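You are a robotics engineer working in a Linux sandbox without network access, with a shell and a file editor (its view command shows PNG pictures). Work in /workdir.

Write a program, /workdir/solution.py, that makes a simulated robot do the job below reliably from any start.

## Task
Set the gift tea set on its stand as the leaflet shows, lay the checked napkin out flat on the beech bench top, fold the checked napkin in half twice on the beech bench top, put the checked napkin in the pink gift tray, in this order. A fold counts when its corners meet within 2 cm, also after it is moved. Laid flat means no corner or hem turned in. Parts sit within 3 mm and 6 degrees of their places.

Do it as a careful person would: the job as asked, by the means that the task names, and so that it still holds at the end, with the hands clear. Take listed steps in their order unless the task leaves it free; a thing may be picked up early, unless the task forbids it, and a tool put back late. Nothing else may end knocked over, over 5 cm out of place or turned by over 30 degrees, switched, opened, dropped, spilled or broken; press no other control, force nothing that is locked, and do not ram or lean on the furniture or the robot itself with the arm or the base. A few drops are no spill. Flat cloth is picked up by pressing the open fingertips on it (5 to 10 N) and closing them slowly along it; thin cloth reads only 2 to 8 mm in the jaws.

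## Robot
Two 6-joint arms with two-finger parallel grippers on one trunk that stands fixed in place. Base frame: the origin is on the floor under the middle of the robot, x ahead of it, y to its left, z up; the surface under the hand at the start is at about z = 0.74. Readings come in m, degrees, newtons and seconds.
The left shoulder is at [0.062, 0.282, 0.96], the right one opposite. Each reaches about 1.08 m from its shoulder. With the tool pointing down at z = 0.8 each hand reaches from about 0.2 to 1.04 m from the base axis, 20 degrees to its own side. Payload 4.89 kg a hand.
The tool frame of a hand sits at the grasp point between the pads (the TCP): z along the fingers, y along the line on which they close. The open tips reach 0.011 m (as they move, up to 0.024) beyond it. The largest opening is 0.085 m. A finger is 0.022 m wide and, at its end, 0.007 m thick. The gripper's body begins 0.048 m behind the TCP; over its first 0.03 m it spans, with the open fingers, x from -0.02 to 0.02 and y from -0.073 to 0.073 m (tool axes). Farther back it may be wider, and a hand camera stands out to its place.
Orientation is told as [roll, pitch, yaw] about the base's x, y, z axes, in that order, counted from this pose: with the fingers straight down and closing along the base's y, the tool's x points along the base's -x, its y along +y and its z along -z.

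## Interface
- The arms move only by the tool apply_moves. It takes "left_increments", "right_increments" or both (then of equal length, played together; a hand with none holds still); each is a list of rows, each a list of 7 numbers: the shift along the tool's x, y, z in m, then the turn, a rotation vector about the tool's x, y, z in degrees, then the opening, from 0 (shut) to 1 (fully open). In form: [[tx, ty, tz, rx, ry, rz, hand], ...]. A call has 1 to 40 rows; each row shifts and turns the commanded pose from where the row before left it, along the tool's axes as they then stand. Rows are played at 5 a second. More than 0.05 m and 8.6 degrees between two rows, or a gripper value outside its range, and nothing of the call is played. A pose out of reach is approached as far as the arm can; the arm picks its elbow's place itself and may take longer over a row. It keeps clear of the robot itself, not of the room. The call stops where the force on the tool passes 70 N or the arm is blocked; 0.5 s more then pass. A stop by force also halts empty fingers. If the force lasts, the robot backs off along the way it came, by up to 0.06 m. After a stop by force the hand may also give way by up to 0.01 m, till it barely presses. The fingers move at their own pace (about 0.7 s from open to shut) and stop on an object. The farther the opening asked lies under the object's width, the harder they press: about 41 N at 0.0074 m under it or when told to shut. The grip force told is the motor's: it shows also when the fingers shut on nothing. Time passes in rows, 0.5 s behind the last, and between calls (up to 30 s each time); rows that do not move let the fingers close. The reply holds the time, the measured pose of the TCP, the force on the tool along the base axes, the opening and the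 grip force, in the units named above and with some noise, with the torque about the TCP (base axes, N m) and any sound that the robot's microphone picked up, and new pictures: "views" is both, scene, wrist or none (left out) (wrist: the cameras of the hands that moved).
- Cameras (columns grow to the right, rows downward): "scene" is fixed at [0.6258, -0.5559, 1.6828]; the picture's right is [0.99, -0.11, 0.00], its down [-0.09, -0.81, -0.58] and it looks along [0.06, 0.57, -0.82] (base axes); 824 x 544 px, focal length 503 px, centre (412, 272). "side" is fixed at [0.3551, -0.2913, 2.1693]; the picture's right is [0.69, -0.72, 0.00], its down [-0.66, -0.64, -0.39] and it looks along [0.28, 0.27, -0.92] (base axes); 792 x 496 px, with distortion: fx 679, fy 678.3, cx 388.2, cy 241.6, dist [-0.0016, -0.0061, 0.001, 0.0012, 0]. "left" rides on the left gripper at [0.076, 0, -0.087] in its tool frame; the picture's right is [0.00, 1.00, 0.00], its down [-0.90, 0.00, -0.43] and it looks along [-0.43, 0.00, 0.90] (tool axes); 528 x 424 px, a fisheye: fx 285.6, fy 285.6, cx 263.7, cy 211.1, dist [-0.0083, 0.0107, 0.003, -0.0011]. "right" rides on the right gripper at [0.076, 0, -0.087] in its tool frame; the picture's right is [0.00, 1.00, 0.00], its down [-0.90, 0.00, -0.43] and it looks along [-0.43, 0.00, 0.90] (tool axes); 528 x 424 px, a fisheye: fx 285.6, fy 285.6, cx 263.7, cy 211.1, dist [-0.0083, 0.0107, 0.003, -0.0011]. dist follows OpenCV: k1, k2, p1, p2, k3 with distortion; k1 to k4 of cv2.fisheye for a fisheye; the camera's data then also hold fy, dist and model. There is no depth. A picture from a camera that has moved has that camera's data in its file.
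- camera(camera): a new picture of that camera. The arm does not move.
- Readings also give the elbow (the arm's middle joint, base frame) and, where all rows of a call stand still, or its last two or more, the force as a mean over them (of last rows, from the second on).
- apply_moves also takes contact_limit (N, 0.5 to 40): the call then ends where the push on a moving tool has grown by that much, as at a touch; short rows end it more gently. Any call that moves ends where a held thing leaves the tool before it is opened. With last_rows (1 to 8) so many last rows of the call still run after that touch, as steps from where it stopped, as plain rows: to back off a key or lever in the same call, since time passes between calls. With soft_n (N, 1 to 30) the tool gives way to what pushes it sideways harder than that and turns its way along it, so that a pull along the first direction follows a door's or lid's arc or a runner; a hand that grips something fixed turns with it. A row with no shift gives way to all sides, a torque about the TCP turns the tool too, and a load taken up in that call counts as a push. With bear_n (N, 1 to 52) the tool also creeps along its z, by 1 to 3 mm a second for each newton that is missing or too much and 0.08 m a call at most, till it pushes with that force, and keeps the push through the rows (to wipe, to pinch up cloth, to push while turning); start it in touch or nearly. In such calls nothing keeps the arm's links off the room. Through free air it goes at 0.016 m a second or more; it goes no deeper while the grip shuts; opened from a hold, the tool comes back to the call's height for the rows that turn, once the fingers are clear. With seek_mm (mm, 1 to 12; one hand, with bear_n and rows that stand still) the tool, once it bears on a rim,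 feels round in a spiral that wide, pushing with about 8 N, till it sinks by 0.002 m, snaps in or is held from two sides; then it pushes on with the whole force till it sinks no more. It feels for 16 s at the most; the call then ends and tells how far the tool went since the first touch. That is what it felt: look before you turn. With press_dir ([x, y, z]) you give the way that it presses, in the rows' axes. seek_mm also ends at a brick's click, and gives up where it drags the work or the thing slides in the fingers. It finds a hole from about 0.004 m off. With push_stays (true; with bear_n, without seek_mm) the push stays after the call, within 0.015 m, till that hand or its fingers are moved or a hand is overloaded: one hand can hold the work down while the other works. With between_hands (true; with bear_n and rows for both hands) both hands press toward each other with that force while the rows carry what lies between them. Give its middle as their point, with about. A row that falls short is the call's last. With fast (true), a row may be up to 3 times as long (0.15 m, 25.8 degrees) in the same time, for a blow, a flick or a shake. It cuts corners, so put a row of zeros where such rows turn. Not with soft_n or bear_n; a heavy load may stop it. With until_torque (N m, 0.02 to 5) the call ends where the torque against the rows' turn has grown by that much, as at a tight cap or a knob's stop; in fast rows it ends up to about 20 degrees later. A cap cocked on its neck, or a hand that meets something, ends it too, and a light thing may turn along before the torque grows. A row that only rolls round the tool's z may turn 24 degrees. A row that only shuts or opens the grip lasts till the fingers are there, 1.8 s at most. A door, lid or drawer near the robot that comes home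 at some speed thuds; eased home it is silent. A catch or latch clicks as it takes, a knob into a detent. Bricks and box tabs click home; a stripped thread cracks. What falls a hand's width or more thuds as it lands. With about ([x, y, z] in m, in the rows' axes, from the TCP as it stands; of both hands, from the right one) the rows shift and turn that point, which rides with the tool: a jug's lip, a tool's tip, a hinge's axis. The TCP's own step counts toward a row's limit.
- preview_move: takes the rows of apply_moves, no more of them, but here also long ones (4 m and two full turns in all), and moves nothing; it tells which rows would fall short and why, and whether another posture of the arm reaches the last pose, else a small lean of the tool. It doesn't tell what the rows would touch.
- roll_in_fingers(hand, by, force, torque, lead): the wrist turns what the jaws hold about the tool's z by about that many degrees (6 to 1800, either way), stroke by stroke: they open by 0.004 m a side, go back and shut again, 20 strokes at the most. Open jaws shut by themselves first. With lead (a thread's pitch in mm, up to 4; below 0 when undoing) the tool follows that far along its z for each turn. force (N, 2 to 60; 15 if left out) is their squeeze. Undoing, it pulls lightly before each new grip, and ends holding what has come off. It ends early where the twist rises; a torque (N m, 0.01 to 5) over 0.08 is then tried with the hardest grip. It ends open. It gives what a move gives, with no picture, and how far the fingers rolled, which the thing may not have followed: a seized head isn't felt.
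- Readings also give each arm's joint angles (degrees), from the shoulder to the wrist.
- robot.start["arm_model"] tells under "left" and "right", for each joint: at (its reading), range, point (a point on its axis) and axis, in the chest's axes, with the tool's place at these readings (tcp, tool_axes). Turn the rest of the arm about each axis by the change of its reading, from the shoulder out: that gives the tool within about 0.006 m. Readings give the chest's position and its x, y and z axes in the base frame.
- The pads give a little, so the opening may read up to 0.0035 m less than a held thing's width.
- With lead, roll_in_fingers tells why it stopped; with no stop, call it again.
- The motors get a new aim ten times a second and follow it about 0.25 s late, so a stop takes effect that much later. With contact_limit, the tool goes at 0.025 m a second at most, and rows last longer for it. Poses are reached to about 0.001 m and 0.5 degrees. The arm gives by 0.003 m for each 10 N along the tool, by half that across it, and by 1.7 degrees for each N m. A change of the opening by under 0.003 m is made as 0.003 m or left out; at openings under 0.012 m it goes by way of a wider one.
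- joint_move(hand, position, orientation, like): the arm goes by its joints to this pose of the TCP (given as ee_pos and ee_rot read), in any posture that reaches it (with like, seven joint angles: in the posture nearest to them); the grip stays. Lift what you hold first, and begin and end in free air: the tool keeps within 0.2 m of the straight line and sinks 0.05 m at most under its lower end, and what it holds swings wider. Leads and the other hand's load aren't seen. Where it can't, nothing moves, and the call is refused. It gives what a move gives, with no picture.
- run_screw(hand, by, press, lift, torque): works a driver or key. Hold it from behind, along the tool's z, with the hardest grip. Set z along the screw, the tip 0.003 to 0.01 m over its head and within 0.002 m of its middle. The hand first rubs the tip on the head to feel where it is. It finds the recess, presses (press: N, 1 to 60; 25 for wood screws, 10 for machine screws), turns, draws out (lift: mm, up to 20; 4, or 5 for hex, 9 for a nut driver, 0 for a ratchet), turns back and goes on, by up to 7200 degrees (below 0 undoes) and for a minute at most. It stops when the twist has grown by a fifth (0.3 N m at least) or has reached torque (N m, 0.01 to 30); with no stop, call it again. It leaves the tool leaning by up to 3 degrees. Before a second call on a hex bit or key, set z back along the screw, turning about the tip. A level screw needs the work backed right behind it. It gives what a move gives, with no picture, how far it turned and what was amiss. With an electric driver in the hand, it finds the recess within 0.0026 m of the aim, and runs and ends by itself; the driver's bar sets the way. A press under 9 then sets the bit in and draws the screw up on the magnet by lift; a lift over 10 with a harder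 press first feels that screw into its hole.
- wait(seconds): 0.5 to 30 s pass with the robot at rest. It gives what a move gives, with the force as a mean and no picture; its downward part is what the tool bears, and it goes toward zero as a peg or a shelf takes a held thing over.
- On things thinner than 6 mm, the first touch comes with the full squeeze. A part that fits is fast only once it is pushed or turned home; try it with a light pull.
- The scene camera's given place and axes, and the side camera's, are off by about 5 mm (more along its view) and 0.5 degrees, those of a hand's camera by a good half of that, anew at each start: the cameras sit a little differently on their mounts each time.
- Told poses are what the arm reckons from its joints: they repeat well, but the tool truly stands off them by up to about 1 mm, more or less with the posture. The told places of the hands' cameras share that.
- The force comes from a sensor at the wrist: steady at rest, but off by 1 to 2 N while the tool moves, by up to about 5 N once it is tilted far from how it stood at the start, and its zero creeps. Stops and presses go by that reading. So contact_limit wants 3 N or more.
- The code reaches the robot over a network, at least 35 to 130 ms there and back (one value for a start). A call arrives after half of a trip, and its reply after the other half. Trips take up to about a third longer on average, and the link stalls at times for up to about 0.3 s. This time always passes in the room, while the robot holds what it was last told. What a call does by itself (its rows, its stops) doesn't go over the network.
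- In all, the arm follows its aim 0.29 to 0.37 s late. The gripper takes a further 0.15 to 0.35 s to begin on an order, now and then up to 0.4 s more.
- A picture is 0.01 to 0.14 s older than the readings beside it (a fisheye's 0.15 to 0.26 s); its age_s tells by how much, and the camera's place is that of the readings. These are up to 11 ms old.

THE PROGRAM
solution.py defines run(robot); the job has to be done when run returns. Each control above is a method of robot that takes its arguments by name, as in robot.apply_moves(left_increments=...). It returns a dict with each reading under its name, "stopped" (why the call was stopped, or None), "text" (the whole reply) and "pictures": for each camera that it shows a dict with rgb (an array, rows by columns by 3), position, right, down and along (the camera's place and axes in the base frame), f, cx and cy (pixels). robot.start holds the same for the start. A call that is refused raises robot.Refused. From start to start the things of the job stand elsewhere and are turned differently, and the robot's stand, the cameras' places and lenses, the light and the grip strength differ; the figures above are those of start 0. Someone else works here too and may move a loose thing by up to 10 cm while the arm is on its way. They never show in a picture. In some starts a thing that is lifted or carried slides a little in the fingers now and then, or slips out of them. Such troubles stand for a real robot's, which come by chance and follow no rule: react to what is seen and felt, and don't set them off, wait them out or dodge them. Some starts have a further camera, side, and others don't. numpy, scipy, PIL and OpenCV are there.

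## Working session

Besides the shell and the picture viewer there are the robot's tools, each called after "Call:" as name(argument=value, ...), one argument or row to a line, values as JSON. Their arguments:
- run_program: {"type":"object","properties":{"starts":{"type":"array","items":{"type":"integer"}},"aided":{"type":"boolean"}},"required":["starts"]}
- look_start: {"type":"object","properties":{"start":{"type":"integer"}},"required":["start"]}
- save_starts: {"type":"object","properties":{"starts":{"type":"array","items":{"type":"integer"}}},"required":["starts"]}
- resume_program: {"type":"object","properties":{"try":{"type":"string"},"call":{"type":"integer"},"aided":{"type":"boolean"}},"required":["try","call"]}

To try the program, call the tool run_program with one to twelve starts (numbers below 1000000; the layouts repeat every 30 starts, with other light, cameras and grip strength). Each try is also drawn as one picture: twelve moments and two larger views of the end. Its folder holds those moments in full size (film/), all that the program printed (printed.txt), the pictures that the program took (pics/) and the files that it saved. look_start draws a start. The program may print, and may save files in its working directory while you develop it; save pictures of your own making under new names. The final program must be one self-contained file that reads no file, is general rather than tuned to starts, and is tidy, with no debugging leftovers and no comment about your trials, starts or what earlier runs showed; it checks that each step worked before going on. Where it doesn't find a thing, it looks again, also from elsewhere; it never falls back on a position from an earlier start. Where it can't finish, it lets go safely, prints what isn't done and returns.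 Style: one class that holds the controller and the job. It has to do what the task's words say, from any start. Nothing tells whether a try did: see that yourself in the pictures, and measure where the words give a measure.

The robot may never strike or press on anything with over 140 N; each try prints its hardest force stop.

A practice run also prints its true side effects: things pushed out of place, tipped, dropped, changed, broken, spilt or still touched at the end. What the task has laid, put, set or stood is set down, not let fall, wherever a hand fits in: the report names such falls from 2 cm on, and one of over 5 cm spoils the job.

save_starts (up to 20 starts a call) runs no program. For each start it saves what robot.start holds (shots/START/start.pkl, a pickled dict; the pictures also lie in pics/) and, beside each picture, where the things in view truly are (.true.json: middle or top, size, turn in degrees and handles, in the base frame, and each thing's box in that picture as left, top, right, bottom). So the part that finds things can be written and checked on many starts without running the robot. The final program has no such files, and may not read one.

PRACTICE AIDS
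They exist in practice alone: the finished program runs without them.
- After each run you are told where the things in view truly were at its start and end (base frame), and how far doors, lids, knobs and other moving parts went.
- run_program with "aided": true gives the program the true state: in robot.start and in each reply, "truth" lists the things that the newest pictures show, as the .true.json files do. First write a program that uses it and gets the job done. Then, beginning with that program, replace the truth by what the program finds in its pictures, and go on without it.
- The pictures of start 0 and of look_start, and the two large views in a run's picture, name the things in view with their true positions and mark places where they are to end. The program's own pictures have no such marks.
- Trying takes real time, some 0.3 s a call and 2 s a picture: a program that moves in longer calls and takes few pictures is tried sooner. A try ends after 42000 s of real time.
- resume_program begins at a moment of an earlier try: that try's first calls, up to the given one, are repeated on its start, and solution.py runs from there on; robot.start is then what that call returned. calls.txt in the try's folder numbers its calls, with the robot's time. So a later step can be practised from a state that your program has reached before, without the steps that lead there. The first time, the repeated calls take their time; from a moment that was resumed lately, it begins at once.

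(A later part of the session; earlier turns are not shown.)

```bash
cd /workdir && wc -l src/*.py && cat src/a_head.py src/b_motion.py
```

```text
   230 src/a_head.py
   178 src/a_model.py
   267 src/b_motion.py
   149 src/c_scene.py
   381 src/d_tea.py
    74 src/e_tray.py
   460 src/f_cloth.py
   204 src/g_fold.py
    51 src/h_job.py
  1994 total
"""Sets the gift tea set on its stand, then lays out, folds and trays the checked napkin."""
import contextlib
import functools
import itertools

import cv2
import numpy as np
from scipy.ndimage import gaussian_filter1d, map_coordinates
from scipy.optimize import least_squares, minimize
from scipy.spatial.transform import Rotation

UP = np.array([0.0, 0.0, 1.0])
SIDE = {"left": 1, "right": -1}
OTHER = {"left": "right", "right": "left"}

# The robot: lengths in m, openings as fractions of the widest one.
JAWS = 0.085
TIP = 0.024
CAMERA = np.array([0.076, 0.0, -0.087])
JOINT_LOW = np.array([-165, -42, 16, -60, 22, -170])
JOINT_HIGH = np.array([165, 105, 154, 265, 158, 170])
LINK_RADII = np.array([0.06, 0.06, 0.05, 0.05, 0.05, 0.045, 0.035, 0.035, 0.02])
PAD_EDGES = np.array([[[12.4, 42.6, -21.3], [12.4, 42.6, 1.7]], [[8.9, 43.1, 10.7], [8.9, 47.6, 10.7]],
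                      [[-4.6, 42.6, 10.7], [6.4, 42.6, 10.7]]]) / 1000

# The things of the job: half length, half width and height.
BENCH, BENCH_SIDES = 0.74, (0.78, 1.25)
STAND = (0.1, 0.058, 0.014)
BOARD = (0.115, 0.07, 0.013)
TRAY = (0.11, 0.11, 0.022)
NAPKIN = 0.297
SEATS = np.array([[0.0, 0.0245], [-0.072, -0.0315], [-0.024, -0.0315], [0.024, -0.0315], [0.072, -0.0315]])
SEAT_RADII = np.array([0.0194, 0.0157, 0.0157, 0.0157, 0.0157])

# The length of cloth that a pinch gathers, and how much of it unrolls beyond the fingers when they let go.
GATHER = 0.036
UNROLL = {"left": 0.0185, "right": 0.023}

# Sideways shifts for looking again, and the seconds after which to give up.
SHIFTS = (0.0, 0.07, -0.07)
TIME_LIMIT = 5000


def unit(v):
    v = np.asarray(v, float)
    return v / (np.linalg.norm(v) + 1e-12)


def level(v, z=0.0):
    """The point over or under v at the height z."""
    return np.array([v[0], v[1], z], float)


def heading(degrees):
    return np.array([np.cos(np.radians(degrees)), np.sin(np.radians(degrees)), 0.0])


def bearing_of(v):
    return np.degrees(np.arctan2(v[1], v[0]))


def angle(a, b):
    return np.degrees(np.arccos(np.clip(unit(a) @ unit(b), -1, 1)))


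def turn(axis, degrees):
    return Rotation.from_rotvec(unit(axis) * np.radians(degrees)).as_matrix()


def swing(a, b):
    """The shortest turn that takes the direction a to b, as a rotation vector."""
    return unit(np.cross(a, b)) * np.radians(angle(a, b))


def tool(camera_side, toward=UP, lean=0.0):
    """Axes of a tool that points down, its body then leaned toward a level direction."""
    x = unit(level(camera_side))
    axes = np.column_stack([x, np.cross(-UP, x), -UP])
    return turn(np.cross(UP, toward), lean) @ axes if lean else axes


def project(picture, points):
    """Pixels at which a hand camera shows the points."""
    q = (points - picture["position"]) @ picture["axes"]
    r = np.hypot(q[..., 0], q[..., 1]) + 1e-12
    t = np.arctan2(r, q[..., 2])
    k, t2 = picture["dist"], t * t
    scale = t * (1 + t2 * (k[0] + t2 * (k[1] + t2 * (k[2] + t2 * k[3])))) / r
    return q[..., :2] * scale[..., None] * picture["focal"] + picture["centre"]


def tones(image, blur=0.7):
    """Blueness, greenness and brightness of an image in which the beech is grey."""
    red, green, blue = np.log(cv2.GaussianBlur(image, (0, 0), blur) + 4).transpose(2, 0, 1)
    return blue - red, green - red - 0.45 * (blue - red), green


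def grown(mask, cells):
    """The mask grown, or below zero shrunk, by so many cells."""
    size = 2 * int(round(abs(cells))) + 1
    disc = cv2.getStructuringElement(cv2.MORPH_ELLIPSE, (size, size))
    return (cv2.dilate if cells > 0 else cv2.erode)(mask.astype(np.uint8), disc) > 0


def blobs(mask, least):
    """The connected parts of a mask that have at least so many cells, largest first."""
    _, labels, stats, _ = cv2.connectedComponentsWithStats(mask.astype(np.uint8))
    areas = stats[1:, cv2.CC_STAT_AREA]
    return [labels == i + 1 for i in np.argsort(-areas) if areas[i] >= least]


def rectangle(points):
    """Middle, yaw and side lengths of the least rectangle round these points of the bench."""
    middle, sides, yaw = cv2.minAreaRect((points[:, :2] * 1000).astype(np.float32))
    return level(middle) / 1000 + BENCH * UP, yaw, np.array(sides) / 1000


def box_gap(points, place, size):
    """Distance of the points from a box that stands on the bench at place (middle, yaw); below zero inside."""
    local = (points - place[0]) @ turn(UP, place[1])
    out = np.abs(local - [0, 0, size[2] - 1]) - [size[0], size[1], 1]
    return np.linalg.norm(np.maximum(out, 0), axis=-1) + np.minimum(out.max(-1), 0)


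def arm(hand, p, axes):
    """Joint angles and link segments of the arm that holds its tool there; None out of reach."""
    side, z = SIDE[hand], axes[:, 2]
    base, wrist = np.array([0.06, 0.42 * side, 0.96]), p - 0.242 * z
    w = wrist - base
    radius = np.hypot(w[0], w[1])
    if radius < 0.15:
        return None
    pan = np.arctan2(w[1], w[0]) + side * np.arcsin(0.134 / radius)
    out = np.array([np.cos(pan), np.sin(pan), 0.0])
    inward = side * np.array([out[1], -out[0], 0.0])
    bend = unit(np.cross(inward, z)) * side
    u, v = w @ out - 0.1 * bend @ out, w[2] - 0.1 * bend[2]
    cosine = (u * u + v * v - 0.425 ** 2 - 0.392 ** 2) / (2 * 0.425 * 0.392)
    if abs(cosine) > 0.99:
        return None
    elbow = np.arccos(cosine)
    shoulder = np.arctan2(u, v) - np.arctan2(0.392 * np.sin(elbow), 0.425 + 0.392 * cosine)
    joints = np.degrees([-side * pan, shoulder, elbow, shoulder + elbow + np.arctan2(bend[2], bend @ out),
                         np.arccos(z @ inward), side * np.arctan2(-axes[:, 1] @ bend, -axes[:, 0] @ bend)])
    joints[3] = (joints[3] + 76) % 360 - 76
    knee, cuff = base + 0.425 * (np.sin(shoulder) * out + np.cos(shoulder) * UP), base + u * out + v * UP
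    links = [(base + 0.138 * inward, knee + 0.138 * inward), (knee + 0.16 * inward, knee), (knee, cuff),
             (cuff, cuff + 0.134 * inward), (wrist - 0.1 * bend, wrist), (wrist, p - 0.1 * z),
             (p + axes @ CAMERA, p + axes @ [-0.04, 0, -0.1]),
             (p + axes @ [0, -0.04, -0.05], p + axes @ [0, 0.04, -0.05]), (p - 0.05 * z, p)]
    return joints, np.array(links)


def link_points(links):
    steps = np.linspace(0, 1, 7)[None, :, None]
    return (links[:, :1] + (links[:, 1:] - links[:, :1]) * steps).reshape(-1, 3), np.repeat(LINK_RADII, 7)


def arm_gap(links, others):
    (a, ra), (b, rb) = link_points(links), link_points(others)
    return (np.linalg.norm(a[:, None] - b, axis=-1) - ra[:, None] - rb).min()


def reach(hand, p, axes):
    """Like arm, but None also where a joint is near its end."""
    found = arm(hand, p, axes)
    return found if found and (found[0] > JOINT_LOW).all() and (found[0] < JOINT_HIGH).all() else None


def tip_reach(opening):
    return np.interp(opening, [0, 0.15, 0.3, 0.45, 0.6, 0.8, 1], [23.9, 24.4, 23.7, 22.8, 20.7, 16.7, 10.9]) / 1000


def gripper_sections(opening):
    """Cross-sections of one finger and its links: inner y, outer y, half width in x, z (tool axes)."""
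    a, z = opening * JAWS / 2, tip_reach(opening)
    return np.array([[a, a + 0.008, 0.011, z], [a, a + 0.009, 0.011, z - 0.02], [a, a + 0.014, 0.011, z - 0.037],
                     [a, a + 0.031, 0.0135, z - 0.045], [a * 0.7, a + 0.033, 0.0195, z - 0.056],
                     [0, 0.06 + 0.013 * opening, 0.02, -0.062], [0, 0.05, 0.038, -0.08], [0, 0.045, 0.045, -0.2]])


def gripper_points(opening, spacing=0.006):
    """Points on the gripper and on its camera, in tool axes."""
    sections, points = gripper_sections(opening), []
    for a, b in zip(sections, sections[1:]):
        for t in np.linspace(0, 1, min(5, 2 + int((a[3] - b[3]) / spacing)))[:-1]:
            inner, outer, half, z = a + t * (b - a)
            points += [(x * half, s * y, z) for x in (-1, 0, 1) for y in np.linspace(inner, outer, 3) for s in (-1, 1)]
    box = CAMERA + np.array(list(itertools.product((-0.015, 0.02), (-0.022, 0, 0.022), (-0.03, 0.01))))
    return np.vstack([points, box])


def gripper_gap(balls, p, axes, opening):
    """Least distance of the balls (x, y, z, radius) from the gripper, for each of its poses."""
    q = (balls[:, :3] - p[:, None]) @ axes
    *sizes, heights = gripper_sections(opening)[::-1].T
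    inner, outer, half = (np.interp(q[..., 2], heights, size) for size in sizes)
    x, y = np.abs(q[..., 0]), np.abs(q[..., 1])
    out = np.stack([x - half, np.maximum(inner - y, y - outer), q[..., 2] - heights[-1]], -1)
    gap = np.linalg.norm(np.maximum(out, 0), axis=-1) + np.minimum(out.max(-1), 0)
    return (np.minimum(gap, np.linalg.norm(q - CAMERA, axis=-1) - 0.035) - balls[:, 3]).min(-1, initial=1.0)


def joined(frame, pose):
    """A pose (or many) that is given within a frame, in the frame's surroundings."""
    return frame[0] + pose[0] @ frame[1].T, frame[1] @ pose[1]


def within(frame, pose):
    return (pose[0] - frame[0]) @ frame[1], frame[1].T @ pose[1]


def between(hand, start, goal, fractions):
    """Poses on the way from start to goal; the tool rolls the way its last joint can go."""
    (p, axes), p1 = start, goal[0]
    tilt, roll = turns(hand, start, goal)
    return [(p + f * (p1 - p), Rotation.from_rotvec(tilt * f).as_matrix() @ axes @ turn(UP, roll * f))
            for f in fractions]


def turns(hand, start, goal):
    tilt = swing(start[1][:, 2], goal[1][:, 2])
    rest = (Rotation.from_rotvec(tilt).as_matrix() @ start[1]).T @ goal[1]
    roll = np.degrees(np.arctan2(rest[1, 0], rest[0, 0]))
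    a, b = arm(hand, *start), arm(hand, *goal)
    if a and b:
        roll += 360 * np.round((SIDE[hand] * (a[0][5] - b[0][5]) - roll) / 360)
    return tilt, roll


class Trouble(Exception):
    """A step could not be done as planned."""


class TeaSetJob:
    """Controller of the two arms and the job that they do."""

    def __init__(self, robot):
        self.robot = robot
        self.reading = robot.start
        self.opening = {hand: 1.0 for hand in SIDE}
        self.mount = {hand: CAMERA for hand in SIDE}
        self.balance = {hand: np.ones(3, np.float32) for hand in SIDE}
        self.front = self.right_edge = self.leaflet = self.stand = self.board = None
        self.tray = self.tray_home = self.napkin = self.heap = None
        self.lane = self.beyond = self.spine = self.length = None
        self.peeling, self.leniency = False, 0.0
        self.loose, self.placed, self.failed, self.play = [], {}, [], PLAY

    # ------------------------------------------------------------------ motion

    def pose(self, hand):
        turned = Rotation.from_euler("xyz", self.reading[hand + "_ee_rot"], degrees=True).as_matrix()
        return np.array(self.reading[hand + "_ee_pos"], float), turned @ np.diag([-1.0, 1.0, -1.0])

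    def width(self, hand):
        return self.reading[hand + "_opening"]

    def holding(self, hand):
        return self.opening[hand] < 0.05 and self.width(hand) > 0.0007

    def force(self, hand):
        return np.array(self.reading[hand + "_contact_force"], float)

    @staticmethod
    def to(p=None, axes=None, opening=None, rows=1):
        """A waypoint; what is left out stays as it is."""
        return p, axes, opening, rows

    def rows_for(self, ways, step, degrees):
        """The rows that play the hands' waypoints together, and the places at which they end."""
        now = {hand: (self.pose(hand), self.opening[hand]) for hand in ways}
        rows = {hand: [] for hand in ways}
        for waypoints in itertools.zip_longest(*ways.values(), fillvalue=self.to()):
            goals, count = {}, 1
            for hand, (p, axes, opening, least) in zip(ways, waypoints):
                start, was = now[hand]
                goal = (start[0] if p is None else p, start[1] if axes is None else axes)
                goals[hand] = (goal, was if opening is None else float(np.clip(opening, 0, 1)))
                tilt, roll = turns(hand, start, goal)
                count = max(count, least, int(np.ceil(np.linalg.norm(goal[0] - start[0]) / step)),
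                            int(np.ceil(np.hypot(np.degrees(np.linalg.norm(tilt)), roll) / degrees)))
            for hand, (goal, opening) in goals.items():
                poses = between(hand, now[hand][0], goal, np.linspace(0, 1, count + 1))
                for (p, axes), (p1, axes1), g in zip(poses, poses[1:], np.linspace(now[hand][1], opening, count + 1)[1:]):
                    spin = Rotation.from_matrix(axes.T @ axes1).as_rotvec(degrees=True)
                    rows[hand].append([float(v) for v in (*((p1 - p) @ axes), *spin, g)])
            now = goals
        return rows, {hand: now[hand][0][0] for hand in ways}

    def move(self, ways, step=0.04, degrees=8.0, **options):
        """Plays the hands' waypoints together. True if a touch ended the move early."""
        rows, ends = self.rows_for(ways, step, degrees)
        for first in range(0, max(map(len, rows.values())), 40):
            chunk = {hand + "_increments": rows[hand][first:first + 40] for hand in ways}
            self.reading = self.robot.apply_moves(**chunk, **options)
            for hand in ways:
                self.opening[hand] = chunk[hand + "_increments"][-1][6]
            if self.reading["stopped"]:
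                if "contact_limit" in options:
                    return True
                raise Trouble("a move was stopped: " + self.reading["stopped"])
        for hand, p in ends.items():
            if not options and np.linalg.norm(self.pose(hand)[0] - p) > 0.008:
                raise Trouble(f"the {hand} hand fell short of its place")
        return False

    def go(self, hand, *waypoints, **options):
        return self.move({hand: list(waypoints)}, **options)

    def free(self, poses):
        """Whether the arms reach these poses, clear of each other, the bench, the walls round it and the leaflet."""
        arms = {hand: reach(hand, *poses[hand]) if hand in poses else arm(hand, *self.pose(hand)) for hand in SIDE}
        if any(arms[hand] is None for hand in poses):
            return False
        for hand in poses:
            points, radii = link_points(arms[hand][1])
            if self.front and (points[:, :2] + radii[:, None] + 0.03 - [self.front, self.right_edge] > BENCH_SIDES).any():
                return False
            points, radii = points[:-14], radii[:-14]
            over_bench = points[:, 1] + radii + 0.03 > (self.right_edge or -1)
            if (points[:, 2] - radii < BENCH)[over_bench].any() or (self.leaflet_gap(points) < radii + 0.005).any():
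                return False
        return None in arms.values() or arm_gap(arms["left"][1], arms["right"][1]) > 0.014

    def leaflet_gap(self, points):
        """Distance of the points from the wedge that the leaning leaflet fills."""
        if self.leaflet is None:
            return np.ones(points.shape[:-1])
        foot, back, half = self.leaflet
        q = points - foot
        return np.max([0.59 * q[..., 2] - 0.81 * q @ back, np.abs(q @ np.cross(UP, back)) - half, q[..., 2] - 0.27], 0)

    def passable(self, stations):
        """Whether the way through these stations (each: hand -> pose) is free."""
        if not all(self.free(station) for station in stations[1:]):
            return False
        for a, b in zip(stations, stations[1:]):
            ways = {hand: between(hand, a[hand], b[hand], np.linspace(0, 1, 7)[1:-1]) for hand in b}
            if not all(self.free(dict(zip(ways, poses))) for poses in zip(*ways.values())):
                return False
        return True

    @staticmethod
    def aloft(pose, floor):
        """The pose, raised till all of the gripper is above the floor."""
        p, axes = pose
        lowest = p[2] + min((gripper_points(opening, 1) @ axes[2]).min() for opening in (0, 1))
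        return p + max(0.0, floor - lowest) * UP, axes

    def route(self, goals, floor=BENCH + 0.1):
        """Stations that take the hands to their goals over everything on the bench, or None."""
        start = {hand: self.pose(hand) for hand in goals}
        lifted, above = ({hand: self.aloft(poses[hand], floor) for hand in goals} for poses in (start, goals))
        rest = {hand: np.array([0.5, 0.3 * SIDE[hand], floor + 0.1]) for hand in goals}
        resting = [{hand: (rest[hand], tool(poses[hand][1][:, 0])) for hand in goals} for poses in (lifted, above)]
        for start, first in itertools.product(([lifted], [lifted, *resting]), (None, *goals)[:2 * len(goals) - 1]):
            stations = start + ([{**start[-1], first: above[first]}] if first else []) + [above, goals]
            if self.passable(stations):
                return stations
        return None

    def rehearse(self, stations):
        """False if the robot itself foresees that it would fall short of one of these stations."""
        way = self.route(stations[0])
        if way:
            rows, _ = self.rows_for({hand: [self.to(*station[hand]) for station in way + stations] for hand in way[0]}, 1.0, 100)
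            with contextlib.suppress(self.robot.Refused):
                text = self.robot.preview_move(**{hand + "_increments": rows[hand] for hand in rows})["text"]
                self.log('preview',len(way),len(stations),[len(r) for r in rows.values()],text[:330])
                return "fall short" not in text
        self.log('no preview',bool(way))
        return True

    def travel(self, goals, opening=None, floor=BENCH + 0.1):
        stations = self.route(goals, floor)
        if stations is None:
            self.park(*(OTHER[hand] for hand in goals))
            stations = self.route(goals, floor)
        if stations is None:
            raise Trouble("no free way for the arm")
        self.move({hand: [self.to(*station[hand], opening if i else None) for i, station in enumerate(stations)]
                   + [self.to(rows=2)] for hand in goals})

    def ways_aside(self, hand):
        """A free way that takes the hand to its resting place beside the work, or None; and the plainest way there."""
        place, now = np.array([0.45, 0.47 * SIDE[hand], 1.0]), self.pose(hand)
        start = self.aloft(now, BENCH + 0.07)
        upright = tool(start[1][:, 0])
        goals = [(place, tool(side)) for side in (upright[:, 0], heading(180), heading(90 * SIDE[hand]))]
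        detours = [[], [(start[0] + 0.03 * UP, upright)], [(np.array([0.6, start[0][1] + 0.1 * SIDE[hand], 0.93]), upright)]]
        ways = [[start, *detour, goal] for detour in detours for goal in goals]
        return next((way for way in ways if self.passable([{hand: pose} for pose in [now, *way]])), None), ways[4]

    def park(self, *hands):
        for hand in (hand for hand in hands if not self.holding(hand)):
            way, blind = self.ways_aside(hand)
            if np.linalg.norm(self.pose(hand)[0] - blind[-1][0]) > 0.01:
                other = None if way else self.ways_aside(OTHER[hand])[0]
                if other and not self.holding(OTHER[hand]):
                    self.go(OTHER[hand], *(self.to(*pose) for pose in other))
                    way = self.ways_aside(hand)[0]
                try:
                    self.go(hand, *(self.to(*pose) for pose in way or blind))
                except Trouble:
                    self.swing_to(hand, blind[-1][0])

    def swing_to(self, hand, place):
        """Leaves it to the robot to find a way for the empty hand to this place."""
        try:
            self.reading = self.robot.joint_move(hand=hand, position=place.tolist(), orientation=[0, 0, 0], like=self.robot.start[hand + "_joint angles"])
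        except self.robot.Refused as refusal:
            raise Trouble(f"the {hand} arm cannot get out of the way") from refusal

    def effort(self, hand, pose):
        """How far the joints have to go to this pose, in degrees."""
        a, b = arm(hand, *self.pose(hand)), arm(hand, *pose)
        return np.abs(a[0] - b[0]).max() + 0.3 * abs(b[0][5]) if a and b else 360.0

    # ------------------------------------------------------------------ pictures

    def shoot(self, hand):
        return self.develop(hand, self.robot.camera(camera=hand)["pictures"][hand])

    def develop(self, hand, raw):
        """A hand camera's picture with its calibrated place and a mask of what the gripper leaves visible."""
        p, axes = self.pose(hand)
        picture = {"rgb": raw["rgb"] * self.balance[hand], "hand": hand, "tool": (p, axes), "dist": raw["dist"],
                   "focal": np.array([raw["f"], raw["fy"]]), "centre": np.array([raw["cx"], raw["cy"]]),
                   "position": p + axes @ self.mount[hand], "axes": np.column_stack([raw["right"], raw["down"], raw["along"]])}
        rows, columns = np.indices(raw["rgb"].shape[:2])
        seen = (np.hypot(columns - raw["cx"], rows - raw["cy"]) < 1.02 * raw["f"]).astype(np.uint8)
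        sections = gripper_sections(np.clip(self.width(hand) / JAWS, 0, 1))[:-1]
        for a, b, side in ((a, b, side) for a, b in zip(sections, sections[1:]) for side in (-1, 1)):
            corners = [(x * (s[2] + 0.001), side * y, s[3] + 0.001) for s in (a, b) for x in (-1, 1)
                       for y in np.linspace(s[0] - 0.002, s[1] + 0.003, 4)]
            pixels = project(picture, p + np.array(corners) @ axes.T)
            cv2.fillConvexPoly(seen, cv2.convexHull(pixels.round().astype(np.int32)), 0)
        picture["seen"] = seen
        return picture

    def calibrate(self, pictures):
        """Finds where a camera truly sits from the edges of the open fingers in its pictures."""
        first = pictures[0]
        p, axes = first["tool"]
        shade = np.mean([np.log(cv2.GaussianBlur(picture["rgb"][..., 0], (0, 0), 0.8) + 4) for picture in pictures], 0)
        edges = np.linspace(PAD_EDGES[:, 0], PAD_EDGES[:, 1], 12)
        points = p + np.stack([edges, edges * [1, -1, 1]]) @ axes.T
        along = np.diff(project(first, points[:, [0, -1]]), axis=1)
        across = along[..., ::-1] * [1, -1] / np.linalg.norm(along, axis=-1, keepdims=True)
        across *= np.array([[-1, 1, 1], [1, -1, -1]])[:, None, :, None]

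        def dullness(millimetres):
            pixels = project({**first, "position": p + axes @ CAMERA + first["axes"] @ millimetres / 1000}, points)
            light, dark = (map_coordinates(shade, (pixels + s * across).T[::-1], order=1) for s in (1, -1))
            return -np.sqrt(np.maximum((light - dark).mean(1), 0)).sum()

        rough = min(itertools.product(range(-9, 10), range(-9, 10), range(-12, 13, 2)), key=dullness)
        fine = minimize(dullness, rough, method="Nelder-Mead", options={"initial_simplex": rough + np.eye(4, 3)})
        self.mount[first["hand"]] = CAMERA + first["axes"] @ fine.x / 1000 @ axes
        for picture in pictures:
            picture["position"] = joined(picture["tool"], (self.mount[first["hand"]], np.eye(3)))[0]

    @staticmethod
    def viewpoint(target, distance, bearing, tilt):
        """Tool pose whose camera sees the target from that bearing, tilt degrees off the vertical."""
        side = heading(bearing)
        axes = tool(side, side, tilt - 15)
        return target - axes @ (CAMERA + distance * np.array([-0.259, 0, 0.966])), axes

    def look(self, hands, target, distance, bearings=range(0, 360, 45), tilts=(5, 15, 30)):
        """A picture of the target from the handiest of these viewpoints, or None."""
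        for tilt in tilts:
            options = [(hand, self.viewpoint(target, distance, bearing, tilt)) for hand in hands for bearing in bearings]
            options = [(hand, pose) for hand, pose in options if reach(hand, *pose)]
            for hand, pose in sorted(options, key=lambda option: self.effort(*option)):
                if np.linalg.norm(level(self.pose(OTHER[hand])[0] - target)) < 0.27 or not self.route({hand: pose}):
                    self.park(OTHER[hand])
                if self.route({hand: pose}):
                    self.travel({hand: pose}, 1.0)
                    return self.shoot(hand)
        return None

    @staticmethod
    def plan_view(pictures, low, high, cell, z=BENCH):
        """The plane at height z as seen from straight above: colours, what was seen, and the cells' places."""
        x, y = np.meshgrid(np.arange(low[0], high[0], cell), np.arange(low[1], high[1], cell), indexing="ij")
        places = np.stack([x, y, np.full_like(x, z)], -1)
        image, best = np.ones(places.shape, np.float32), np.zeros(x.shape)
        for picture in pictures:
            u, v = project(picture, places).astype(np.float32).transpose(2, 0, 1)
            rays = picture["position"] - places
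            steep = rays[..., 2] / (rays ** 2).sum(-1) * cv2.remap(picture["seen"], u, v, cv2.INTER_NEAREST)
            better = steep > best
            image[better] = cv2.remap(picture["rgb"], u, v, cv2.INTER_LINEAR, borderMode=cv2.BORDER_REPLICATE)[better]
            best = np.maximum(best, steep)
        return image, best > 0, places
```

```bash
cd /workdir && cat src/c_scene.py src/h_job.py
```

```text
    # ------------------------------------------------------------------ the bench and what is on it

    def overview(self, shift=0.0):
        """Four pictures that cover the near part of the bench."""
        pictures = []
        for x, tilt in ((0.43, 0), (0.76, 20)):
            targets = {"left": np.array([x, 0.33 + shift, BENCH]), "right": np.array([x, -0.22 + shift, BENCH])}
            self.travel({hand: self.viewpoint(targets[hand], 0.42, 180, tilt) for hand in SIDE}, 1.0)
            pictures += [self.shoot(hand) for hand in SIDE]
        return pictures

    def balance_colours(self, pictures):
        """Scales each camera's colours so that the beech comes out grey."""
        for hand in SIDE:
            own = [picture for picture in pictures if picture["hand"] == hand]
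            image, seen, _ = self.plan_view(own, (0.46, 0.2 * SIDE[hand] - 0.15), (0.85, 0.2 * SIDE[hand] + 0.4), 0.005)
            ratios = np.log((image[seen] + 1) / (image[seen][:, 1:2] + 1))
            warm = ratios[:, 2] < np.median(ratios[:, 2]) + 0.1
            gains = np.exp(-np.median(ratios[warm], 0)).astype(np.float32)
            self.balance[hand] = self.balance[hand] * gains
            for picture in own:
                picture["rgb"] = picture["rgb"] * gains

    def survey(self):
        for shift in SHIFTS:
            pictures = self.overview(shift)
            self.balance_colours(pictures)
            for hand in SIDE:
                self.calibrate([picture for picture in pictures if picture["hand"] == hand])
            if self.read_bench(pictures):
                return pictures
        raise Trouble("the bench, the stand or the tray was not found")

    def read_bench(self, pictures):
        cell = 0.003
        image, seen, places = self.plan_view(pictures, (0.2, -0.7), (1.1, 0.8), cell)
        blue, green, _ = tones(image)
        xs, ys = places[:, 0, 0], places[0, :, 1]
        self.front = self.bench_edge(xs, np.where(seen, blue, 0.5)[:, (ys > -0.3) & (ys < 0.55)])
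        self.right_edge = self.bench_edge(ys, np.where(seen, blue, 0.5)[(xs > self.front) & (xs < self.front + 0.45)].T)
        on_bench = seen & (places[..., 0] > self.front) & (places[..., 1] > self.right_edge)
        cloth = self.cloth_mask(image, on_bench, cell)
        self.napkin = places[cloth].mean(0) if cloth.any() else None
        self.heap = np.insert(places[::4, ::4][cloth[::4, ::4]] + 0.005 * UP, 3, 0.012, axis=1)
        paper = on_bench & ~grown(cloth, 3) & (blue > 0.3) & (green > -0.12) & (places[..., 0] > self.front + 0.36)
        paper &= (places[..., 1] > self.right_edge + 0.2) & (places[..., 1] < self.right_edge + 1.1)
        for blob in blobs(grown(grown(paper, -2), 2), 0.01 / cell ** 2)[:1]:
            self.leaflet = self.foot_line(places[blob])
        self.tray = self.find_tray(pictures)
        self.stand = self.find_stand(pictures)
        self.board = self.find_board(pictures) if self.stand else None
        return None not in (self.tray, self.stand, self.board)

    @staticmethod
    def bench_edge(positions, blue):
        """The position in its first half at which a blueness map drops most steeply from the floor's tone to the beech's."""
        profile = np.clip(np.percentile(blue, 35, axis=1), -0.1, 0.6)
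        drop = gaussian_filter1d((profile[:-6] - profile[6:]) * (profile[6:] < 0.15), 1.5)[:len(profile) // 2]
        return positions[3 + drop.argmax()] + 0.009

    @staticmethod
    def foot_line(points):
        """Middle, backward direction and half length of the edge on which the leaflet stands."""
        hull = cv2.approxPolyDP(cv2.convexHull(points[:, :2].astype(np.float32)), 0.004, True)[:, 0]
        edges = [(level(a, BENCH), level(b, BENCH)) for a, b in zip(hull, np.roll(hull, -1, 0))]
        a, b = max(edges, key=lambda e: (e[0][1] - e[1][1]) - 0.7 * abs(e[0][0] - e[1][0]))
        length = np.linalg.norm(b - a)
        return (a + b) / 2, np.cross(UP, unit(b - a)), max(length / 2, 0.42 - length / 2)

    def find_tray(self, pictures):
        cell = 0.002
        image, seen, places = self.plan_view(pictures, (0.2, -0.7), (1.2, 0.3), cell, BENCH + TRAY[2])
        pink = grown(grown(seen & (tones(image)[1] < -0.11), 2), -2)
        for blob in blobs(pink, 0.004 / cell ** 2)[:2]:
            middle, yaw, sides = rectangle(places[blob])
            if np.abs(sides - 2 * TRAY[0]).max() < 0.025:
                ray = min((middle - picture["position"] for picture in pictures), key=np.linalg.norm)
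                for axis, side in zip((heading(yaw), heading(yaw + 90)), sides):
                    middle += axis * np.clip(ray @ axis / 0.15, -1, 1) * (side / 2 - TRAY[0])
                return middle, (yaw + 45) % 90 - 45
        return None

    @staticmethod
    def match(maps, pattern, places, reach_out, yaws):
        """Place (middle, yaw) and score of the best fit of pattern(x, y, yaw), one layer for each map."""
        cell = places[1, 0, 0] - places[0, 0, 0]
        n = int(reach_out / cell)
        x, y = np.mgrid[-n:n + 1, -n:n + 1] * cell
        best = (-np.inf, None)
        for yaw in yaws:
            c, s, _ = heading(yaw)
            layers = pattern(c * x + s * y, c * y - s * x, yaw)
            score = sum(cv2.filter2D(m.astype(np.float32), -1, layer.astype(np.float32), borderType=cv2.BORDER_CONSTANT)
                        for m, layer in zip(maps, layers))
            i = np.unravel_index(score.argmax(), score.shape)
            if score[i] > best[0]:
                best = (score[i], (level(places[i], BENCH), float(yaw)))
        return best

    def find_stand(self, pictures):
        """The stand is a pale sheet with five dark seats."""
        image, seen, places = self.plan_view(pictures, (self.front, -0.2), (self.front + 0.45, 0.75), 0.003, BENCH + STAND[2])
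        blue, green, bright = tones(image, 1.2)
        dark = np.clip(cv2.morphologyEx(bright, cv2.MORPH_BLACKHAT, np.ones((17, 17))) / 0.5, 0, 1) * seen
        pale = np.clip(blue / 0.25, 0, 1) * (blue < 0.9) * (green > -0.12) * seen

        def pattern(x, y, _):
            seat = np.any([np.hypot(x - u, y - v) < r - 0.002 for (u, v), r in zip(SEATS, SEAT_RADII)], 0)
            sheet = (np.abs(x) < STAND[0]) & (np.abs(y) < STAND[1])
            around = (np.abs(x) < STAND[0] + 0.012) & (np.abs(y) < STAND[1] + 0.012) & ~sheet
            return seat / seat.sum() - (sheet & ~seat) / (sheet & ~seat).sum(), 0.5 * (sheet / sheet.sum() - around / around.sum())

        score, place = self.match((dark, pale), pattern, places, 0.135, np.arange(0, 360, 3))
        self.scores = [score]
        return place if score > 0.45 else None

    def find_board(self, pictures):
        """The board has the bench's colour, so it is found by the shade outside its four edges."""
        rises = 0
        for picture in pictures:
            image, seen, places = self.plan_view([picture], (self.front + 0.1, -0.1), (self.front + 0.5, 0.7), 0.002, BENCH + BOARD[2])
            blue, green, bright = tones(image, 0.6)
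            wood = grown(seen, -3) & grown((blue < 0.3) & (np.abs(green) < 0.1), -2) & (box_gap(places, self.stand, STAND) > 0.008)
            slopes = [cv2.blur(slope * wood, size) for slope, size in zip(np.gradient(bright), ((5, 1), (1, 5)))]
            rises = np.maximum(rises, [np.clip((sign * slope - 0.015) / 0.06, 0, 1) for slope in slopes for sign in (1, -1)])

        def pattern(x, y, _):
            def edge(across, along, length):
                weight = (np.exp(-(across / 0.0025) ** 2) - 0.25 * np.exp(-((across - 0.01) / 0.005) ** 2)) * (np.abs(along) < length)
                return weight / weight[weight > 0].sum()
            return [edge(BOARD[1] - sign * y, x, BOARD[0]) for sign in (1, -1)] + [edge(BOARD[0] + sign * x, y, BOARD[1]) for sign in (1, -1)]

        score, place = self.match(rises, pattern, places, 0.14, np.arange(66, 115, 1.5))
        self.scores.append(score)
        return place if score > 0.6 else None

    @staticmethod
    def cloth_mask(image, where, cell):
        """The napkin: what is paler than beech close to blue checks."""
        blue, green, _ = tones(image, 0.7)
        bluer = cv2.morphologyEx(blue, cv2.MORPH_TOPHAT, np.ones((2 * int(0.008 / cell) + 1,) * 2))
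        checks = grown(where & (blue > 0.68) & (bluer > 0.15) & (green > -0.15), 0.013 / cell)
        mask = where & checks & (blue > 0.27) & (green > -0.11)
        found = blobs(grown(grown(mask, 1), -1), 0.0012 / cell ** 2)
        if not found:
            return np.zeros_like(where)
        outlines, _ = cv2.findContours(found[0].astype(np.uint8), cv2.RETR_EXTERNAL, cv2.CHAIN_APPROX_NONE)
        return cv2.fillPoly(np.zeros(mask.shape, np.uint8), outlines, 1) > 0

    # ------------------------------------------------------------------ the job

    def pack_napkin(self):
        """Folds the napkin and puts it into the tray. A step that fails is repeated once; then all is begun anew."""
        steps, done, failures = (self.make_room, self.fold_first, self.fold_second, self.put_in_tray), 0, []
        while done < len(steps):
            try:
                steps[done]()
                done += 1
            except (Trouble, ValueError) as trouble:
                self.log('TROUBLE step',done,repr(trouble))
                if len(failures) == 14 or self.reading["time_s"] > TIME_LIMIT:
                    raise
                self.put_down()
                failures.append(done)
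                self.leniency = 0.0005 * len(failures)
                done = 0 if failures[-2:] == [done, done] else done

    def return_tray(self):
        """Slides the tray back to where it stood, if it was moved."""
        if self.tray_home:
            self.park("left")
            self.slide_tray(self.tray_home, np.zeros((0, 3)), (90, 0, 180, 270))

    def succeeds(self, step, otherwise):
        """Does a step. If it fails, lets go of what the hands hold and prints what is not done."""
        try:
            step()
            return True
        except Exception as trouble:
            self.log(__import__('traceback').format_exc())
            print(f"Not done: {otherwise} ({trouble}).")
            if self.reading["left_gripper_force"] > 8 and self.opening["left"] > 0.1:
                self.let_go_part()
            self.put_down()
        return False

    def run(self):
        """Does the steps of the job in their order, then looks whether all of it still holds."""
        if self.succeeds(self.begin_tea, "the tea set is not on its stand, and the napkin is not folded"):
            self.tag='cloth'
            packed = self.succeeds(self.pack_napkin, "the napkin is not folded and in the tray")
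            self.succeeds(self.return_tray, "the tray is not back in its place")
            if packed:
                self.succeeds(self.check_tray, "the napkin no longer lies folded in the tray")
            self.nap('end'); self.tag=''
            self.heap = self.heap[:0]
            self.succeeds(self.set_tea, "the tea set is no longer in place on its stand")
        self.succeeds(lambda: self.park(*SIDE), "the hands are not clear of the bench")
```

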